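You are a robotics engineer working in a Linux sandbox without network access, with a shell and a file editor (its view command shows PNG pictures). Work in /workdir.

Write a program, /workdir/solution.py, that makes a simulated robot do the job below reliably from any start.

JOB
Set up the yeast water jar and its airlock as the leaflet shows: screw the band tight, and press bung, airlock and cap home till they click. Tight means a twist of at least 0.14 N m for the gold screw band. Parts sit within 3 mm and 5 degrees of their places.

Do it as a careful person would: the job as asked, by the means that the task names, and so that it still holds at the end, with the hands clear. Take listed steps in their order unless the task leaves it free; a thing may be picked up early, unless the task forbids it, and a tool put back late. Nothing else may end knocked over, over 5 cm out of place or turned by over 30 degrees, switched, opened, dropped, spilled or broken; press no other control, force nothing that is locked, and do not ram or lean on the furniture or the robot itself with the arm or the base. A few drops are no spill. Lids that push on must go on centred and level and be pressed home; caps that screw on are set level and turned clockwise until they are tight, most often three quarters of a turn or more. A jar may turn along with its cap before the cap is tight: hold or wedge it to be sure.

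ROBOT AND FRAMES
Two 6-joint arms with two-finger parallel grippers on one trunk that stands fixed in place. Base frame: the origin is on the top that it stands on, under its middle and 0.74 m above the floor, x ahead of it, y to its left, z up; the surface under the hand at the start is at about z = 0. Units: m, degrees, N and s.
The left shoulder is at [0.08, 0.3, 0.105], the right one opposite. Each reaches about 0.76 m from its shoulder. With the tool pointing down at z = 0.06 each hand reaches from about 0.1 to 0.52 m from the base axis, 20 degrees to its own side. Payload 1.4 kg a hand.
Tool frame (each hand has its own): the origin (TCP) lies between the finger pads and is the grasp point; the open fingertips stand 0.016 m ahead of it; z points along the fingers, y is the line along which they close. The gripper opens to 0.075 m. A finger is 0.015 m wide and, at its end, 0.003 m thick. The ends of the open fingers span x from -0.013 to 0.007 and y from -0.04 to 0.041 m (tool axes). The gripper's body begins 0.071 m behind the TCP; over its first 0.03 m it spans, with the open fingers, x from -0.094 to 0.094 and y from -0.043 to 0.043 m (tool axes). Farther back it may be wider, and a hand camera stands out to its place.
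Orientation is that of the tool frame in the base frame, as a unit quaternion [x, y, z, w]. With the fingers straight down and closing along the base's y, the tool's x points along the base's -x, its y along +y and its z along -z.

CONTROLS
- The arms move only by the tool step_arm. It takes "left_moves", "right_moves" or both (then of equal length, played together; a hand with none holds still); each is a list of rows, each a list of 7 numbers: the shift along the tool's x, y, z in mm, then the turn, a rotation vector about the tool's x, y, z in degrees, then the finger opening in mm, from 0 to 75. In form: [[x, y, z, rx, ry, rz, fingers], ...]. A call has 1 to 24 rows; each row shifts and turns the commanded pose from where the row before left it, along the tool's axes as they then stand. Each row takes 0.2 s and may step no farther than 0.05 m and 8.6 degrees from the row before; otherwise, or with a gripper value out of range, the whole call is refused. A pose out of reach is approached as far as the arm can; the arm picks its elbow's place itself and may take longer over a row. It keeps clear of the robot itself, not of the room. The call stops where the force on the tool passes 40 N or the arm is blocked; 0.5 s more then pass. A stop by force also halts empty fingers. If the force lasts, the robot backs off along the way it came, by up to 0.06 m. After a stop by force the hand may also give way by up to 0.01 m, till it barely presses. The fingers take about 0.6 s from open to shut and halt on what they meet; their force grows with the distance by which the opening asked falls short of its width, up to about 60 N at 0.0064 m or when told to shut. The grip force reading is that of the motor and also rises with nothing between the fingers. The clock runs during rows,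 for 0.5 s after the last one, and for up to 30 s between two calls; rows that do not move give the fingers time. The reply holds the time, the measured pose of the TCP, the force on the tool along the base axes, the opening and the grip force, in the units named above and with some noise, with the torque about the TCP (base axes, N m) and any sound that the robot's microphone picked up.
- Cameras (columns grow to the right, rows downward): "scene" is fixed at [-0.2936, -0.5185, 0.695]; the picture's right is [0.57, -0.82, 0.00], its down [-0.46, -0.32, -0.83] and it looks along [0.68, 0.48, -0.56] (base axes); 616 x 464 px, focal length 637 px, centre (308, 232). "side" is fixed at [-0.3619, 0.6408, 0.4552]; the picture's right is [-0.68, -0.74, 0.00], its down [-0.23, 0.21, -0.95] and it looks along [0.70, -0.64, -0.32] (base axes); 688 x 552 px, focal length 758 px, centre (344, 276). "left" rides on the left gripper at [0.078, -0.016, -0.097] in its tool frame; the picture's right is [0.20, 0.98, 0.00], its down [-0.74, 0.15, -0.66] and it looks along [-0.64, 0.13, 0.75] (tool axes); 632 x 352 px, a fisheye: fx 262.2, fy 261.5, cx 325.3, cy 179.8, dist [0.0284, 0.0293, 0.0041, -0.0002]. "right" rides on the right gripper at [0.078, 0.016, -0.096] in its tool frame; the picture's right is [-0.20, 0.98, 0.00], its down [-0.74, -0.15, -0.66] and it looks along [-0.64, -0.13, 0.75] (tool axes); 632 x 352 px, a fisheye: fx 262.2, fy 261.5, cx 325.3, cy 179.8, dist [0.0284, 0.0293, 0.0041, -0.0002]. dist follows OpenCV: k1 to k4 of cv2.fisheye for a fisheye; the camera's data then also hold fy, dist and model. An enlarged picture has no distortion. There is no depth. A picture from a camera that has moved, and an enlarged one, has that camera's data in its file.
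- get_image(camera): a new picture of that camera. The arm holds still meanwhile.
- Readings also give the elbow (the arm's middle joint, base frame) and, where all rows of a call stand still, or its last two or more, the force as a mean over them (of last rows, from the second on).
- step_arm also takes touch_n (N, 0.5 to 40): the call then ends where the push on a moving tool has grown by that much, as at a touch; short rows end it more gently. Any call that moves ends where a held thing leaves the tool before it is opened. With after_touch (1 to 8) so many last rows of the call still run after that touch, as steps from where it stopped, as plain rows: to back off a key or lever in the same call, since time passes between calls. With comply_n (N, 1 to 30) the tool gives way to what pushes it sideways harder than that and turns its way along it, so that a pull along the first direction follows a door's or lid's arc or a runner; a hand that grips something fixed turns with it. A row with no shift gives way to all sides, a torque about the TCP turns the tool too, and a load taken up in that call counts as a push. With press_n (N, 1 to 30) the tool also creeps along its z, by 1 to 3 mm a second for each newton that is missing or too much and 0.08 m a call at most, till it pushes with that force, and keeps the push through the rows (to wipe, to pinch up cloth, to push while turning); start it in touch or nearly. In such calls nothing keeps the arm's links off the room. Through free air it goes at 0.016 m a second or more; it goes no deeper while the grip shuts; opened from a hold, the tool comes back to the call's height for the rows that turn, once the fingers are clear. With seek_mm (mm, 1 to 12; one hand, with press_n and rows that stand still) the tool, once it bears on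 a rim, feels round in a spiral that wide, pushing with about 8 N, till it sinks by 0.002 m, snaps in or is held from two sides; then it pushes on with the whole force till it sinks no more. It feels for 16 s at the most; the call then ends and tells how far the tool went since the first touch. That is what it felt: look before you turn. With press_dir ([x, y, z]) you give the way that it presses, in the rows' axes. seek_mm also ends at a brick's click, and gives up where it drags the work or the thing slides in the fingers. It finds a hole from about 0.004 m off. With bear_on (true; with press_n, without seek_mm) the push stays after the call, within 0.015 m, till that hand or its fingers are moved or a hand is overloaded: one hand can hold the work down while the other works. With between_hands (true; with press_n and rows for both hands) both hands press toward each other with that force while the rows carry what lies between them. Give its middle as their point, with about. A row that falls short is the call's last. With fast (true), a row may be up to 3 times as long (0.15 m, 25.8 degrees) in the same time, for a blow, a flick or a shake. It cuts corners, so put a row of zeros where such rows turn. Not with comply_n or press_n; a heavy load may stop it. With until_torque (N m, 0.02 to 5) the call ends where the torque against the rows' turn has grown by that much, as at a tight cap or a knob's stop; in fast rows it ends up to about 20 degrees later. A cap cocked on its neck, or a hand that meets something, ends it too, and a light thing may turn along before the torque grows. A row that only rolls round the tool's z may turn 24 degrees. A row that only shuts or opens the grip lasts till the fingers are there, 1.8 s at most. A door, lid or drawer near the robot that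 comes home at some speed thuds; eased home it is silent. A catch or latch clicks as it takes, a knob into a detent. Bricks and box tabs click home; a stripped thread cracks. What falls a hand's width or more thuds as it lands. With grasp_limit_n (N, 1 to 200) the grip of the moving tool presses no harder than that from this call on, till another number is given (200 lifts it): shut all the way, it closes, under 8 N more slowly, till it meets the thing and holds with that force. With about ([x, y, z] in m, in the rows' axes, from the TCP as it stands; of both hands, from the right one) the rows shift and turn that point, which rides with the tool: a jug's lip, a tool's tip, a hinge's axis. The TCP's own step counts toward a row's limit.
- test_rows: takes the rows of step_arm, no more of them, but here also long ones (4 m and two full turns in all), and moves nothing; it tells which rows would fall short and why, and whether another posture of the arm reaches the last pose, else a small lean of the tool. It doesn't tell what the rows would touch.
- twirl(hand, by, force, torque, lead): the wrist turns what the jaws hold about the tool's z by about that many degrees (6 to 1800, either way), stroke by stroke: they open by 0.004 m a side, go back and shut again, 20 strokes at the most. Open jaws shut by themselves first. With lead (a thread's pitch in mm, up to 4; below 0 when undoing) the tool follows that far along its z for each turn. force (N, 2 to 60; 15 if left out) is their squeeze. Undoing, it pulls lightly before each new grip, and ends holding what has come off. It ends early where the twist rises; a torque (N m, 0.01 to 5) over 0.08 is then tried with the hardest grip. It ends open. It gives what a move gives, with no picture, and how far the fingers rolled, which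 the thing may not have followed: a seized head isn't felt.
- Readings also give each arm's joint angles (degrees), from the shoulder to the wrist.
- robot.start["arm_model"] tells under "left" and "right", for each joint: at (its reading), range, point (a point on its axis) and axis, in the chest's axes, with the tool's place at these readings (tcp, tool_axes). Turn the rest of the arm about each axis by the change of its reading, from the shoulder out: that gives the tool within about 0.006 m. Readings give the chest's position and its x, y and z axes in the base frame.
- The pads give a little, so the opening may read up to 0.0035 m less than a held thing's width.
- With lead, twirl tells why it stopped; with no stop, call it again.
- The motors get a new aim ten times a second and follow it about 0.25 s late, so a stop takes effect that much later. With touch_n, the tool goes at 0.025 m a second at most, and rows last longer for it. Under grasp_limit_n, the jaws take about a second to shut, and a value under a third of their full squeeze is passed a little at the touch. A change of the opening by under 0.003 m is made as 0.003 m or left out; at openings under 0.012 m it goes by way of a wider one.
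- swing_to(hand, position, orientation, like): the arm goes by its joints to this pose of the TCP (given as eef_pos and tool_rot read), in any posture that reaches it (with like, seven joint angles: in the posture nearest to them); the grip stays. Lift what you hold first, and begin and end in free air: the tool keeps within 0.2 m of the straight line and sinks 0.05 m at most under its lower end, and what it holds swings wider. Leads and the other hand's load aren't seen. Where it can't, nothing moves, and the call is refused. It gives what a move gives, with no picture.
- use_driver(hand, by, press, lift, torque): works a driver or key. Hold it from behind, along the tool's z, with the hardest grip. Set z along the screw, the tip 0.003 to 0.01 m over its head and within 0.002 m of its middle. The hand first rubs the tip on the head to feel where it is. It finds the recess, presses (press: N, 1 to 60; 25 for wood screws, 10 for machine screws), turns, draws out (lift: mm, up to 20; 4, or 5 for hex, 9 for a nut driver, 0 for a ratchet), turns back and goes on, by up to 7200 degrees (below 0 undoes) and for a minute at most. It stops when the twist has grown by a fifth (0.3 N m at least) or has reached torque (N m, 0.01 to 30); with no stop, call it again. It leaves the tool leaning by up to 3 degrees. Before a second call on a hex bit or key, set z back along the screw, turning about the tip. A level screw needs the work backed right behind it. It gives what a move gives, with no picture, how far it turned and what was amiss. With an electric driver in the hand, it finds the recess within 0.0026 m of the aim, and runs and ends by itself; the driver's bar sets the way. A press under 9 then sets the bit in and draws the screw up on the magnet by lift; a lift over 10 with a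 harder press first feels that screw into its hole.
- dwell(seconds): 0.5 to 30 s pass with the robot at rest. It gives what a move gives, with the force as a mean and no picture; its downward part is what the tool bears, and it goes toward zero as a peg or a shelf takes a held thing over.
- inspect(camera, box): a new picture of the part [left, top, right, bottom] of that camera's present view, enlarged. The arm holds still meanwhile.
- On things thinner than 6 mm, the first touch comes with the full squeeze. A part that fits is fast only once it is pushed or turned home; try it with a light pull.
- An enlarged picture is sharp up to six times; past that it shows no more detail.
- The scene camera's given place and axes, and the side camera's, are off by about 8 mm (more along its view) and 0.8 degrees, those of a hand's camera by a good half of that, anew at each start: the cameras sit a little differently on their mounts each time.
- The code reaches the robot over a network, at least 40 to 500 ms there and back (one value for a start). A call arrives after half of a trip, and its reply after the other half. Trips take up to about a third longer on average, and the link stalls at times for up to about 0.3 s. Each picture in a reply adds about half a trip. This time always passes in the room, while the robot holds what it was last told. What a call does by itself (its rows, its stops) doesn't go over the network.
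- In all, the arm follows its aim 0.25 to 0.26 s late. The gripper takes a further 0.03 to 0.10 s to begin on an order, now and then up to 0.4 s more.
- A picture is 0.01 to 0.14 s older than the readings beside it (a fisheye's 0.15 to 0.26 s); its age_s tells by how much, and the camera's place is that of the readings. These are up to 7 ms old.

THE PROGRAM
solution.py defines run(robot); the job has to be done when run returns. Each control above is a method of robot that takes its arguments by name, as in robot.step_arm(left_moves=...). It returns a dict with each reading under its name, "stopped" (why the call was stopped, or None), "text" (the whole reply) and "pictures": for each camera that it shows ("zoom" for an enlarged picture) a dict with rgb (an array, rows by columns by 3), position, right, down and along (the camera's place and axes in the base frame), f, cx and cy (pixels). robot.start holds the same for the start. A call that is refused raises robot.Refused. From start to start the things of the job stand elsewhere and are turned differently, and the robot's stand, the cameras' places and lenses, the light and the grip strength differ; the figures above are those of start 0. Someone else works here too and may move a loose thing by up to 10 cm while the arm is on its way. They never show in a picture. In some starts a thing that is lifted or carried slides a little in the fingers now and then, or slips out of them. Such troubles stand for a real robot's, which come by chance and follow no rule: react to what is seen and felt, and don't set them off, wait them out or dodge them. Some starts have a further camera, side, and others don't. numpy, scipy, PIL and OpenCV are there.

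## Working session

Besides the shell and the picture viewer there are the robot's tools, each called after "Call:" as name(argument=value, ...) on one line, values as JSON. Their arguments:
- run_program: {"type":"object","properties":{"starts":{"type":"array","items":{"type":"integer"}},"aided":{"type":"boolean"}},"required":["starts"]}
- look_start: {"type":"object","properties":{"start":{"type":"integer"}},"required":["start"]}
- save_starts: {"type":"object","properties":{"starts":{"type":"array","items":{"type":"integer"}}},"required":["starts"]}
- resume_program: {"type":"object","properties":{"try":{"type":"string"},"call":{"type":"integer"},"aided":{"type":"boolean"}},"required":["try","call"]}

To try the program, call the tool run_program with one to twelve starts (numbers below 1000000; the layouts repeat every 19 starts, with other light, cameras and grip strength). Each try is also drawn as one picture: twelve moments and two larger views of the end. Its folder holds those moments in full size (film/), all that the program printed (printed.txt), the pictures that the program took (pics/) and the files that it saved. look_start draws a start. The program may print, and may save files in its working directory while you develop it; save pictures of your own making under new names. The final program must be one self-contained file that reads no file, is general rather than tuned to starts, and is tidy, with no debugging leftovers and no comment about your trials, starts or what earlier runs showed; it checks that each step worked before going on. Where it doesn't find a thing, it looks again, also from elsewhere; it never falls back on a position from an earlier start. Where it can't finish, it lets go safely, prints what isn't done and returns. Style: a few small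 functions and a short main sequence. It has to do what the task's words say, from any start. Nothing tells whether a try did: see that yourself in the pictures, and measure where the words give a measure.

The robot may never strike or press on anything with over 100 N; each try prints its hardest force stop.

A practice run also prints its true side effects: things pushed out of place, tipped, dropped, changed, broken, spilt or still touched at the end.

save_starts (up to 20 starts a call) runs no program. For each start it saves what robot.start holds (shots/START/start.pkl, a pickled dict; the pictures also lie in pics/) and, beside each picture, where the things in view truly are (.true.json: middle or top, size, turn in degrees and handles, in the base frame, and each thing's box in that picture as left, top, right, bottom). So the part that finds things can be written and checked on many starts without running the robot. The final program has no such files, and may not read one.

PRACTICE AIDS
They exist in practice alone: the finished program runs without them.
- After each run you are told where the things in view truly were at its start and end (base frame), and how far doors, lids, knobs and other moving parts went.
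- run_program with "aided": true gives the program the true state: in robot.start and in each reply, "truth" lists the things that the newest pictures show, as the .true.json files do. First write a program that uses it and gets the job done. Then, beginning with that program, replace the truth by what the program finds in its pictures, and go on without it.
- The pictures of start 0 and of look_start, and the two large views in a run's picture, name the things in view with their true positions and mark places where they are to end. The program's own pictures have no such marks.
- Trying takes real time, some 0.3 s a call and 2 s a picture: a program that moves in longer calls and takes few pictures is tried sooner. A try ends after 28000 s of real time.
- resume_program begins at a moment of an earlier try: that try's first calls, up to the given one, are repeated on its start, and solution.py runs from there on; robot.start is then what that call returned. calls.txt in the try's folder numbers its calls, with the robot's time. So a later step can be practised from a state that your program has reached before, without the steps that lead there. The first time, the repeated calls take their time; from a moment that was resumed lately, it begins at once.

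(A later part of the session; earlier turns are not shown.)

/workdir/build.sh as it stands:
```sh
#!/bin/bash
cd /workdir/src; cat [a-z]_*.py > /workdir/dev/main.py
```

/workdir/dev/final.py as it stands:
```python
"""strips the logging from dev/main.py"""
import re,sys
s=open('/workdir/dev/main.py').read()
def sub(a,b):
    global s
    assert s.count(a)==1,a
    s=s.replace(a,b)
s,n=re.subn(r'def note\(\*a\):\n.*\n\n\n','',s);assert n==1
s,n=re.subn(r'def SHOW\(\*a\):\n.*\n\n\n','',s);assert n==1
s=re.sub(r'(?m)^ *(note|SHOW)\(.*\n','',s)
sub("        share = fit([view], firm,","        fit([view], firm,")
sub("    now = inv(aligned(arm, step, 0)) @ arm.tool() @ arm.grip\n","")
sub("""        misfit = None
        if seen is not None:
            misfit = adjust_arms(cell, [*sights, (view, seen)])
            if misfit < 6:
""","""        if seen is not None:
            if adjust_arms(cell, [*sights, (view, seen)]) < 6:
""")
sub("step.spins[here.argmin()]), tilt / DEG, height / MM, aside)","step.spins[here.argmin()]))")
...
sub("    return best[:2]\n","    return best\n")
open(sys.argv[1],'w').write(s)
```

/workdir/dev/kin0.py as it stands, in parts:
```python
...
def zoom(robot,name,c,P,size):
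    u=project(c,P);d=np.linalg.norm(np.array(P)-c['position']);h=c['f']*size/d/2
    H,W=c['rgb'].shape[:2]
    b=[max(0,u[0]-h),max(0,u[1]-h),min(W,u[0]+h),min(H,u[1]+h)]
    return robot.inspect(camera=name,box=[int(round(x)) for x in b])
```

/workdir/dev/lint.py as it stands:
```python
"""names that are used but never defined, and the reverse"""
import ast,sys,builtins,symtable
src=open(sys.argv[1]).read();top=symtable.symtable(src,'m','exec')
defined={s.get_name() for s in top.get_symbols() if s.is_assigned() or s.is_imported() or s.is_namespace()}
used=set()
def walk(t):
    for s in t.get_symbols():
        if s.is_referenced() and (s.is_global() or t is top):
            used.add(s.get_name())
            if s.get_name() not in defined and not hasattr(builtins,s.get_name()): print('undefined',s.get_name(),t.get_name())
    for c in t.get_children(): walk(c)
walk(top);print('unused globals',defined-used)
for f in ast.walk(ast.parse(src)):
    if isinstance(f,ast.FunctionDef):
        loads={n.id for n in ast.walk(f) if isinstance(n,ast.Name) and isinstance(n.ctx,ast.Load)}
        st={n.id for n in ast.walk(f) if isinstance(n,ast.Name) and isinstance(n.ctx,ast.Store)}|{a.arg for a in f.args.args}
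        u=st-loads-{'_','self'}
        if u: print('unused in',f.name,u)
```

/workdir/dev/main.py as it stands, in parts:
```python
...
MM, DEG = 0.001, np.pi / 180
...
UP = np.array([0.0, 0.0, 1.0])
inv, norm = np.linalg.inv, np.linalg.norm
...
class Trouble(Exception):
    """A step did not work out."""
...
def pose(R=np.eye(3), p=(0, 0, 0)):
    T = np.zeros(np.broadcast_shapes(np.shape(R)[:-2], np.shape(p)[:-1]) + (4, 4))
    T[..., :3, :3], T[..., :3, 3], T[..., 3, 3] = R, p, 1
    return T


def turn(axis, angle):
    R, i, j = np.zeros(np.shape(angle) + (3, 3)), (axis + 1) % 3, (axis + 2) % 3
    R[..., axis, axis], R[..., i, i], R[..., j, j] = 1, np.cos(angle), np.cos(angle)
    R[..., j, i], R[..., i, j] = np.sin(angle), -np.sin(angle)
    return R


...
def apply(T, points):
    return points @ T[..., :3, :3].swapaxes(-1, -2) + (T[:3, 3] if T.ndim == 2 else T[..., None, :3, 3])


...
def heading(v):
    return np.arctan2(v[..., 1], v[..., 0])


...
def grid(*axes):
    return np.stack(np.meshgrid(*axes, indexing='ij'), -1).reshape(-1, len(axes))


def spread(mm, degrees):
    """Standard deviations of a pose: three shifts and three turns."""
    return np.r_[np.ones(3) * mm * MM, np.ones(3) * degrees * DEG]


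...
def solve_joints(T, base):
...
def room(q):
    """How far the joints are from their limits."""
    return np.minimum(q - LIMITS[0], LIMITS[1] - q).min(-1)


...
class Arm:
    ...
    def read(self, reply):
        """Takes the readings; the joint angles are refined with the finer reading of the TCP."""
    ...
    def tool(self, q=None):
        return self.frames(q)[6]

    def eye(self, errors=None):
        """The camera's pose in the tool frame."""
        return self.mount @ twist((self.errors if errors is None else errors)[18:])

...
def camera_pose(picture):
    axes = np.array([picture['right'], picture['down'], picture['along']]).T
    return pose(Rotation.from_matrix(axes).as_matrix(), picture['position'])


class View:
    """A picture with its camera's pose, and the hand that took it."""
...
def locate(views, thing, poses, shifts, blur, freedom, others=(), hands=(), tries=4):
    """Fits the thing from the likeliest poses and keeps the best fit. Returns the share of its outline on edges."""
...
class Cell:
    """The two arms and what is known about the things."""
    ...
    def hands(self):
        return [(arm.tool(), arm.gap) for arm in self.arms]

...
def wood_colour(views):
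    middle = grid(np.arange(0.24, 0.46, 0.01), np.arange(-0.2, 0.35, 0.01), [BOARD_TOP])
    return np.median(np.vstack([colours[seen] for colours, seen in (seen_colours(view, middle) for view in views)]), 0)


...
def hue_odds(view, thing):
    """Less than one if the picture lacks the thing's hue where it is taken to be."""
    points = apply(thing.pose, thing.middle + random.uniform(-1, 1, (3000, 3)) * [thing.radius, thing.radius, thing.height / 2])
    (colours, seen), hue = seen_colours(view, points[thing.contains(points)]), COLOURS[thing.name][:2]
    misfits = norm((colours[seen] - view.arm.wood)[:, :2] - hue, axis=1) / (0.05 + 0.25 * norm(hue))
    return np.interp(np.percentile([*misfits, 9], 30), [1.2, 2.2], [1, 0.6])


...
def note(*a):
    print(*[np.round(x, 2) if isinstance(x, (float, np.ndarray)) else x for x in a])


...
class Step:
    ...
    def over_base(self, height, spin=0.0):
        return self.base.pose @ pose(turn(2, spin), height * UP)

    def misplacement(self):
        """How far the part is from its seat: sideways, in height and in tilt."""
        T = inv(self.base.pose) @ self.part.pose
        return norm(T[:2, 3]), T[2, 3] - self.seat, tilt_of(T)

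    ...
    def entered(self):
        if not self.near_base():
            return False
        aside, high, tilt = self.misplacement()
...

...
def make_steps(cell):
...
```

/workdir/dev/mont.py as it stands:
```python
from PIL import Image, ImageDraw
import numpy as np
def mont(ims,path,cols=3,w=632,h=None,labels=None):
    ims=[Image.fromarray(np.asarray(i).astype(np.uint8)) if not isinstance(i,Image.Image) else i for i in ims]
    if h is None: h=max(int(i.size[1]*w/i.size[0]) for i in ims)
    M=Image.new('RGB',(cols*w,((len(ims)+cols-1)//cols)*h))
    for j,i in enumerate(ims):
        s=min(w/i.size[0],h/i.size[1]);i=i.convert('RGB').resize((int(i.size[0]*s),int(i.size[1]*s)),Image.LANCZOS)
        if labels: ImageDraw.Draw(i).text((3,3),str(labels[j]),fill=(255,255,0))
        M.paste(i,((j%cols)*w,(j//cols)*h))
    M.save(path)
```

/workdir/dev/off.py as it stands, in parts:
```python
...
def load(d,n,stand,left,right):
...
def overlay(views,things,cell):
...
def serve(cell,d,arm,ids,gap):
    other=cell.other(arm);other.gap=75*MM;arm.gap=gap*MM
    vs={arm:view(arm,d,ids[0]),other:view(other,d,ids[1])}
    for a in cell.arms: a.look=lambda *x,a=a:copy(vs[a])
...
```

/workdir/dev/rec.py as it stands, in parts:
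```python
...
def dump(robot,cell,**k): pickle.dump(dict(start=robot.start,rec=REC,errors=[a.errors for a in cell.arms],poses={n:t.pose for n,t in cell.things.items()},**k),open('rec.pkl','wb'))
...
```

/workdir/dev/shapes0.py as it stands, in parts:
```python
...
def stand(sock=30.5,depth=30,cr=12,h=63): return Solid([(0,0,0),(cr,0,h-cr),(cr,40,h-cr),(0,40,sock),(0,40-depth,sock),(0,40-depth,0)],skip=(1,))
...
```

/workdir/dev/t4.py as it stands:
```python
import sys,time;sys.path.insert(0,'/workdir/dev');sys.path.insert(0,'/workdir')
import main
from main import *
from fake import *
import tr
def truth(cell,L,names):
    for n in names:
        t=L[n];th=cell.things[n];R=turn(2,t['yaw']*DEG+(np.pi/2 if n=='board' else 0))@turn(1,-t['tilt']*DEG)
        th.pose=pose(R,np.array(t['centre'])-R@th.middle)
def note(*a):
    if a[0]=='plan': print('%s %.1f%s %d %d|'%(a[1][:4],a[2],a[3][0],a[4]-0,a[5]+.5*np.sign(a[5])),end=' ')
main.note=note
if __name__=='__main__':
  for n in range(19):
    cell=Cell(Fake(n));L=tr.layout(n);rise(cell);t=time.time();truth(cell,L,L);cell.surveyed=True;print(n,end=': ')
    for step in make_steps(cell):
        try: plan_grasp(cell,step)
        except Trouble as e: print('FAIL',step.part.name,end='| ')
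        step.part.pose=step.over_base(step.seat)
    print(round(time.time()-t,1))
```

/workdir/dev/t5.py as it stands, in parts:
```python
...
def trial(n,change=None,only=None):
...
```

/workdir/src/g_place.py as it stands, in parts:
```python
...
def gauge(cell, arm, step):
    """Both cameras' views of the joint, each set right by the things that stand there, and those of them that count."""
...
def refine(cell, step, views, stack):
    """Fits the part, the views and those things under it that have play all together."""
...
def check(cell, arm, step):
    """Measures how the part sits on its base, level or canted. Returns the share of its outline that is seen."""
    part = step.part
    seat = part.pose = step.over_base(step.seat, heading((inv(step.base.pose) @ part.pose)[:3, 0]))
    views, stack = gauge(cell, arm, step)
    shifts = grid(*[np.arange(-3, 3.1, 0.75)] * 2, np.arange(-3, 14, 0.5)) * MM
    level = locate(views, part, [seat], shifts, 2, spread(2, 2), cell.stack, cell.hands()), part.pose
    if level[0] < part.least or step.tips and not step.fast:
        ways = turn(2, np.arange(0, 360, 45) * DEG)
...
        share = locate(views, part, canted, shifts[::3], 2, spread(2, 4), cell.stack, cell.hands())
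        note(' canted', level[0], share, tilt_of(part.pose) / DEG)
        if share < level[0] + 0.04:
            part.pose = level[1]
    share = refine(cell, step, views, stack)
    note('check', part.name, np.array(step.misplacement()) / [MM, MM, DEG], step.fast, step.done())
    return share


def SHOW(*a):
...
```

```bash
cd /workdir; python3 - <<'E'
def sub(p,old,new):
    s=open(p).read(); assert s.count(old)==1,(p,old); open(p,'w').write(s.replace(old,new))
g='src/g_place.py'
sub(g,'''    if level[0] < part.least or step.tips and not step.fast:
        ways = turn(2, np.arange(0, 360, 45) * DEG)
        canted = seat @ pose(ways @ turn(1, 9 * DEG) @ ways.swapaxes(1, 2))
        share = locate(views, part, canted, shifts[::3], 2, spread(2, 4), cell.stack, cell.hands())
''','''    if level[0] < part.least or step.tips and not step.clicked:
        ways, leans = grid(np.arange(0, 360, 30) * DEG, np.array([10, 25, 40] if step.tips else [8]) * DEG).T
        canted = seat @ pose(turn(2, ways) @ turn(1, leans) @ turn(2, -ways))
        share = locate(views, part, canted, shifts[::3], 2, spread(2, 5), cell.stack, cell.hands(), 6)
''')
E
./build.sh; cd dev; for s in 2002 2004 2006 2008 2012; do echo $s $(ls ../runs/045_start$s/pics | grep zoom.png | sed 's/_zoom.png//' | sort -n | awk '$1>540' | head -44 | tr '\n' ' '); done
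cat > off4.py <<'E'
from off import *
import time,glob
main.note=lambda *a:print('    ',*[np.round(x,2) if isinstance(x,(float,np.ndarray)) else x for x in a]) if a[0] in(' canted',) else 0
def load45(n):
    d=f'/workdir/runs/045_start{n}';D=pickle.load(open(d+'/rec.pkl','rb'))
    class R: start=D['start'];Refused=KeyError
    cell=Cell(R)
    for a,e in zip(cell.arms,D['errors']): a.errors=e
    for k,T in D['poses'].items(): cell.things[k].pose=T
    steps=make_steps(cell)
    for s in steps[:4]: s.part.pose=s.over_base(s.seat);cell.stack.append(s.part)
    return d,cell,steps
def owner(cell,d,i):
    T0=camera_pose(json.load(open(f'{d}/pics/{i:03d}_zoom.json')));c=[]
    for a in cell.arms:
        q=solve_joints(T0@inv(a.mount),a.base);c.append(abs(q[4])+abs(q[5])*.3+5*(room(q)<0))
    return cell.arms[int(np.argmin(c))]
if __name__=='__main__':
  for n in map(int,sys.argv[1:]):
    d,cell,steps=load45(n);step=steps[4];Z=sorted(int(os.path.basename(f).split('_')[0]) for f in glob.glob(d+'/pics/*zoom.png'));ims=[];cnt=0
    for a,b in zip(Z,Z[1:]):
        if a<540 or b-a>3: continue
        arm=owner(cell,d,a)
        if owner(cell,d,b) is arm: continue
        serve(cell,d,arm,(a,b),44)
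        if norm(apply(inv(cell.disc.pose)@arm.tool(),step.pad)-[0,0,.035])<25*MM: continue
        cell.bung.pose=step.over_base(step.seat);t=time.time()
        try: sh=check(cell,arm,step);print(n,a,'share %.2f'%sh,np.array(step.misplacement())/[MM,MM,DEG],step.entered(),round(time.time()-t),flush=True);pickle.dump(cell.bung.pose,open(f'/tmp/bung{n}.pkl','wb'))
        except Trouble as e: print(n,a,e,flush=True)
        ims+=overlay(gauge(cell,arm,step)[0],[cell.bung],cell);cnt+=1
        if cnt>4: break
    mont(ims,f'/tmp/o{n}.png',5,256,256)
E
(timeout 250 python3 off4.py 2002 2006 > /tmp/q1.txt 2>&1 & timeout 250 python3 off4.py 2004 2012 > /tmp/q2.txt 2>&1; wait); cat /tmp/q1.txt /tmp/q2.txt
```

```text
2002 606 608 614 633 635 643 645 649 651 660 662 699 701 707 720 722 734 736 749 751 758 760 774 776 787 817 821 823 827 857 887 890 893 922 926 930 959 989 993 996 999 1002 1007 1009
2004 578 580 588 603 605 611 613 618 620 631 633 670 672 679 684 686 691 779 810 814 817 820 823 854 858 860 924 926 990 992 1053 1057 1061 1064 1067 1070 1074 1076 1080 1110 1144 1146 1208 1210
2006 601 603 610 628 630 635 638 642 644 655 657 694 696 701 716 718 730 732 735 737 775 777 783 791 794 797 800 804 808 810 815 831 833 845 847 859 861 875 877 895 897
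2008 555 557 566 582 584 591 593 603 605 630 635 642 658 660 670 672 683 685 719 721 726 741 743 752 754 757 759 778 780
2012 554 556 564 581 583 590 592 605 607 645 647 652 667 669 682 684 696 698 712 714 754 756 761 773 775 788 790 796 798 814 816
      canted 0.25 0.26 45.52
2002 606 the bung is not seen over the disc
      canted 0.3 0.51 12.27
2002 699 share 0.53 [ 1.66  5.64 12.4 ] True 8
      canted 0.29 0.4 38.76
2002 821 share 0.39 [ 4.72 10.19 38.64] False 8
      canted 0.28 0.55 38.29
2002 1007 share 0.56 [ 4.61 10.12 38.4 ] False 9
      canted 0.36 0.51 38.85
2002 1081 share 0.52 [ 5.05  9.74 38.74] False 8
      canted 0.33 0.48 22.74
2006 601 share 0.49 [ 5.63 -2.42 22.71] False 8
      canted 0.48 0.53 9.42
2006 694 share 0.54 [0.3  5.88 9.76] True 8
      canted 0.6 0.5 3.81
2006 732 share 0.61 [0.09 8.01 0.99] True 7
      canted 0.42 0.56 12.99
2006 775 share 0.56 [ 2.14  6.83 13.06] True 7
      canted 0.37 0.52 12.5
2006 808 share 0.54 [ 1.06  6.86 12.61] True 7
      canted 0.2 0.18 26.79
2004 578 the bung is not seen over the disc
      canted 0.22 0.48 41.41
2004 670 share 0.44 [ 3.99  9.84 41.48] False 8
      canted 0.22 0.51 40.84
2004 684 share 0.52 [ 3.52  9.9  40.86] False 8
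      canted 0.21 0.43 39.23
2004 858 share 0.44 [ 2.73  9.56 39.7 ] False 8
      canted 0.2 0.5 40.4
2004 924 share 0.51 [ 3.05 10.08 40.72] False 8
      canted 0.38 0.41 9.24
2012 554 share 0.37 [ 0.87 -1.15  1.94] True 8
      canted 0.39 0.53 13.0
2012 645 share 0.53 [ 1.37  6.09 13.16] True 8
      canted 0.32 0.58 11.86
2012 754 share 0.58 [ 1.62  6.35 11.85] True 8
      canted 0.48 0.49 1.33
2012 814 share 0.51 [1.56 0.27 0.17] True 8
```

```bash
cd /workdir; python3 - <<'E'
def sub(p,old,new):
    s=open(p).read(); assert s.count(old)==1,(p,old); open(p,'w').write(s.replace(old,new))
g='src/g_place.py'
sub(g,'''    share = refine(cell, step, views, stack)
    note('check',''','''    share = refine(cell, step, views, stack)
    note(' hue', np.array([hue_odds(view, part) for view in views]))
    if step.tips and not step.clicked and max(hue_odds(view, part) for view in views) < 0.8:
        raise Trouble(f'the {part.name} is not on the {step.base.name}')
    note('check',''')
E
./build.sh; cd dev; python3 - <<'E'
s=open('off4.py').read()
s=s.replace("in(' canted',)","in(' hue',)").replace("    steps=make_steps(cell)\n","""    for a in cell.arms:
        V=[]
        for r in [r for r in D['rec'] if r['side']==a.side][:4]:
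            a.q,a.slack,a.gap=r['q'],r['slack'],r['gap'];V.append(View(r['pic'],a.tool()@a.eye(),a))
        a.wood=wood_colour(V)
    steps=make_steps(cell)
""",1).replace("if cnt>4","if cnt>2").replace("    mont(ims","    ims and mont(ims")
open('off4.py','w').write(s)
E
(timeout 200 python3 off4.py 2002 2006 2001 2005 1027 > /tmp/q1.txt 2>&1 & timeout 200 python3 off4.py 2004 2012 2008 2010 1038 > /tmp/q2.txt 2>&1; wait); cat /tmp/q1.txt /tmp/q2.txt | paste -sd' ' | sed 's/   *hue/\nhue/g' | cut -c1-170
```

```text
2002 606 the bung is not seen over the disc
hue [1. 1.] 2002 699 share 0.53 [ 1.66  5.64 12.4 ] True 8
hue [1. 1.] 2002 821 share 0.39 [ 4.72 10.18 38.57] False 8
hue [0.6 0.6] 2006 601 the bung is not on the disc
hue [1. 1.] 2006 694 share 0.52 [0.18 5.83 9.35] True 8
hue [0.9 1. ] 2006 732 share 0.60 [0.1  8.02 0.96] True 8
hue [1. 1.] 2001 673 share 0.55 [ 1.33 10.16  7.91] False 7
hue [0.6 1. ] 2001 716 share 0.45 [2.26 9.13 0.65] True 7
hue [1. 1.] 2001 754 share 0.53 [0.45 0.24 1.08] True 7 2005 597 the bung is not seen over the disc
hue [1. 1.] 2005 683 share 0.52 [ 0.27 10.1   0.58] False 7
hue [1. 1.] 2005 757 share 0.58 [0.43 0.07 1.96] True 8
hue [0.6 0.6] 1027 595 the bung is not on the disc
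hue [1. 1.] 1027 666 share 0.50 [0.49 0.05 1.68] True 8 2004 578 the bung is not seen over the disc
hue [1. 1.] 2004 670 share 0.44 [ 3.99  9.84 41.48] False 8
hue [1. 1.] 2004 684 share 0.52 [ 3.49  9.91 40.89] False 8
hue [0.6 1. ] 2012 554 share 0.37 [ 0.87 -1.15  1.94] True 8
hue [1. 1.] 2012 645 share 0.53 [ 1.37  6.09 13.16] True 8
hue [1. 1.] 2012 754 share 0.58 [ 1.63  6.34 11.85] True 8
hue [1. 1.] 2008 719 share 0.54 [ 1.18  6.01 10.73] True 8
hue [0.77 1.  ] 2008 754 share 0.57 [1.4  8.34 0.54] True 7
hue [1. 1.] 2008 778 share 0.55 [0.74 0.32 1.47] True 7 2010 603 the bung is not seen over the disc
hue [1. 1.] 2010 811 share 0.50 [1.28 5.72 7.95] True 8
hue [1. 1.] 2010 895 share 0.47 [0.83 0.07 1.36] True 8 1038 579 the bung is not seen over the disc
hue [1. 1.] 1038 655 share 0.42 [0.54 0.12 2.12] True 8
```

```bash
cd /workdir/dev; cat > t9.py <<'E'
from t5 import *
def note(*a):
    if a[0]=='plan': print('%.0f'%a[2],*([a[3][0]+'%d'%round(a[5])] if len(a)>3 else []),end='|')
main.note=note
for n in map(int,sys.argv[1:]):
    for way in (0,90,180,270):
        def change(cell):
            w=way*DEG;base=cell.stand.pose@pose(p=UP*(12.5+102.6+22.8)*MM)
            cell.bung.pose=base@pose(turn(2,-heading(base[:3,0])))@pose(turn(2,w)@turn(1,40*DEG),turn(2,w)@np.array([-4,0,18])*MM)
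        print(way,end=' ');trial(n,change,'bung')
E
(timeout 150 python3 t9.py 7 12 > /tmp/q1.txt 2>&1 & timeout 150 python3 t9.py 9 0 > /tmp/q2.txt 2>&1; wait); cut -c1-260 /tmp/q1.txt /tmp/q2.txt
```

```text
0 7: inf|6 l25|inf|inf|6 l25|inf|inf|6 l25|inf|inf|6 l25|inf|inf|6 l25|inf|inf|6 l25|inf|inf|14 r40|inf|11 r40|8 r30|inf|7 r80|8 r30|ov88|  19 98
90 7: 9 l25|ov74|  3 61
180 7: 9 l25|ov75|  3 61
270 7: 9 r25|ov76|  2 58
0 12: inf|7 l30|inf|inf|7 l30|inf|inf|7 l25|inf|inf|6 l30|inf|inf|7 l30|inf|inf|7 l25|inf|inf|inf|inf|inf|12 r40|10 r35|11 l40|11 r35|10 r40|inf|6 l80|10 r40|ov121|  21 102
90 12: 9 l25|ov76|  2 63
180 12: 9 l25|ov77|  3 59
270 12: 9 r30|ov92|  2 59
0 9: inf|6 l20|inf|inf|6 l20|inf|inf|6 l20|inf|inf|6 l20|inf|inf|7 l20|inf|inf|6 l20|inf|inf|20 l40|inf|inf|10 r35|13 r40|12 l40|13 r35|9 r35|inf|5 l70|9 r35|ov110|  23 103
90 9: 9 l25|ov62|  2 62
180 9: 8 l20|ov49|  5 61
270 9: 9 r35|ov108|  2 61
0 0: inf|6 l25|inf|inf|6 l25|inf|inf|6 l25|inf|inf|7 l25|inf|inf|6 l25|inf|inf|6 l25|inf|inf|27 r40|inf|inf|8 r30|inf|7 r80|8 r30|ov88|  18 96
90 0: 8 l25|ov70|  2 63
180 0: 9 l25|ov70|  4 61
270 0: 9 r25|ov76|  3 59
```

```bash
cd /workdir/dev; (timeout 200 python3 t5.py 2 13 > /tmp/q1.txt 2>&1 &); python3 final.py /workdir/solution.py; python3 lint.py /workdir/solution.py; cp /workdir/solution.py final_046.py; diff final_042.py final_046.py | grep '^[<>]' | cut -c1-150; python3 -c "import sys;sys.path.insert(0,'/workdir');import solution;print('imports')"; sleep 40; cat /tmp/q1.txt
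```

```text
unused globals {'run'}
imports
2: ov92|air 7 r70 o54 h52 a0|ov163|air 3 l40 o54 h67 a0|ov111|cap 5 l40 |ov111|  14 413
13: ov69|air 7 l-55 o54 h52 a0|ov102|air 3 l40 o54 h67 a0|ov105|cap 4 r40 |ov106|  15 410
Traceback (most recent call last):
  File "/workdir/dev/final.py", line 21, in <module>
    sub("    share = refine(cell, step, views, stack)\n    return share\n","    return refine(cell, step, views, stack)\n")
    ~~~^^^^^^^^^^^^^^^^^^^^^^^^^^^^^^^^^^^^^^^^^^^^^^^^^^^^^^^^^^^^^^^^^^^^^^^^^^^^^^^^^^^^^^^^^^^^^^^^^^^^^^^^^^^^^^^^^^^^
  File "/workdir/dev/final.py", line 6, in sub
    assert s.count(a)==1,a
           ^^^^^^^^^^^^^
AssertionError:     share = refine(cell, step, views, stack)
    return share
```

```bash
cd /workdir/dev; cat final.py; sed -i '21d' final.py; python3 final.py /workdir/solution.py; python3 lint.py /workdir/solution.py; cp /workdir/solution.py final_046.py; diff final_042.py final_046.py | grep '^[<>]' | cut -c1-170; python3 -c "import sys;sys.path.insert(0,'/workdir');import solution;print('imports')"; grep -n -e 'note(' -e SHOW -e 'open(' /workdir/solution.py
```

```text
"""strips the logging from dev/main.py"""
import re,sys
s=open('/workdir/dev/main.py').read()
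def sub(a,b):
    global s
    assert s.count(a)==1,a
    s=s.replace(a,b)
s,n=re.subn(r'def note\(\*a\):\n.*\n\n\n','',s);assert n==1
s,n=re.subn(r'def SHOW\(\*a\):\n.*\n\n\n','',s);assert n==1
s=re.sub(r'(?m)^ *(note|SHOW)\(.*\n','',s)
sub("        share = fit([view], firm,","        fit([view], firm,")
sub("    now = inv(aligned(arm, step, 0)) @ arm.tool() @ arm.grip\n","")
sub("""        misfit = None
        if seen is not None:
            misfit = adjust_arms(cell, [*sights, (view, seen)])
            if misfit < 6:
""","""        if seen is not None:
            if adjust_arms(cell, [*sights, (view, seen)]) < 6:
""")
sub("step.spins[here.argmin()]), tilt / DEG, height / MM, aside)","step.spins[here.argmin()]))")
sub("    share = refine(cell, step, views, stack)\n    return share\n","    return refine(cell, step, views, stack)\n")
sub("    return best[:2]\n","    return best\n")
open(sys.argv[1],'w').write(s)
unused globals {'run'}
<     where it is let go and where it sits. The pad point (x, z) grips its axis at one of the grip heights."""
>     where it is let go and where it sits. The pad point (x, z) grips its axis at one of the grip heights.
>     A part that tips may cant and jam in its base when it is pushed."""
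<     def __init__(self, part, base, heights, grip_heights, width, pad, tilts, squeeze, push=0, screwed=False):
<         self.part, self.base, self.squeeze, self.push, self.screwed = part, base, squeeze, push, screwed
>     def __init__(self, part, base, heights, grip_heights, width, pad, tilts, squeeze, push=0, screwed=False, tips=False):
>         self.part, self.base, self.squeeze, self.push, self.screwed, self.tips = part, base, squeeze, push, screwed, tips
<         self.drops = self.release - self.seat > 20 * MM
>         self.drops, self.touch = self.release - self.seat > 20 * MM, np.zeros(3)
<         return aside < 6 * MM and -6 * MM < high < self.entry - self.seat - 2.5 * MM and tilt < 12 * DEG
>         return aside < 6 * MM and -6 * MM < high < self.entry - self.seat - 2.5 * MM and tilt < (20 if self.tips else 12) * DEG
>     def may_jam(self):
>         """Whether the pads touch the part so far off its axis or so near its top that a push would cant it."""
>         return self.tips and (norm(self.touch[:2]) > 4 * MM or self.touch[2] > self.part.height - 3.5 * MM)
> 
<             Step(cell.bung, cell.disc, (20, 8, 8), [16.5], 28, (3, 15), low, 8, push=22),
>             Step(cell.bung, cell.disc, (20, 8, 8), [16.5], 28, (3, 15), low, 8, push=22, tips=True),
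>     step.touch = apply(inv(part.pose) @ views[0].pose @ inv(arm.eye()), step.pad)
<     """Lowers the part into its base; where it bears on the rim, lifts it and aims anew."""
>     """Lowers the part into its base, or sets it straight there; where it bears on the rim, lifts it and aims anew."""
<         centre(cell, arm, step, step.entry, above=9 * MM)
<         arm.sink(step.over_base(step.entry - 3 * MM), arm.grip)
>         if step.entered():
>             centre(cell, arm, step, min(step.entry - 4 * MM, foot_height(arm, step) + 3 * MM))
>         else:
>             centre(cell, arm, step, step.entry, above=9 * MM)
>             arm.sink(step.over_base(step.entry - 3 * MM), arm.grip)
<     """Measures how the part sits on its base. Returns the share of its outline that is seen."""
>     """Measures how the part sits on its base, level or canted. Returns the share of its outline that is seen."""
<     locate(views, part, [seat], shifts, 2, spread(2, 2), cell.stack, cell.hands())
<     return refine(cell, step, views, stack)
>     level = locate(views, part, [seat], shifts, 2, spread(2, 2), cell.stack, cell.hands()), part.pose
>     if level[0] < part.least or step.tips and not step.clicked:
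>         ways, leans = grid(np.arange(0, 360, 30) * DEG, np.array([10, 25, 40] if step.tips else [8]) * DEG).T
>         canted = seat @ pose(turn(2, ways) @ turn(1, leans) @ turn(2, -ways))
>         share = locate(views, part, canted, shifts[::3], 2, spread(2, 5), cell.stack, cell.hands(), 6)
>         if share < level[0] + 0.04:
>             part.pose = level[1]
>     share = refine(cell, step, views, stack)
>     if step.tips and not step.clicked and max(hue_odds(view, part) for view in views) < 0.8:
>         raise Trouble(f'the {part.name} is not on the {step.base.name}')
>     return share
<     hold = step.from_above() if again else step
>     hold, canted = step.from_above() if again else step, again and step.misplacement()[2] > 5 * DEG
<     if step.push:
>     elif step.push and (step.tips or canted):
>         watch(cell, arm, hold)
>         enter(cell, arm, hold)
>     if step.push and (again or not step.may_jam()):
>     step.troubles += bool(again and not step.done())
<     """Whether the part is seen on its base."""
>     """Whether the part is seen on its base; less is asked if it was not found elsewhere."""
<         if check(cell, arm, step) > 1.25 * step.part.least:
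>         if check(cell, arm, step) > (1.1 if was is None else 1.25) * step.part.least:
<     if step.part is cell.jar or not (step.near_base() and look_on_base(cell, step)):
>     lost = step.part.pose is None and step.troubles
>     if step.part is cell.jar or not ((lost or step.near_base()) and look_on_base(cell, step)):
imports
```

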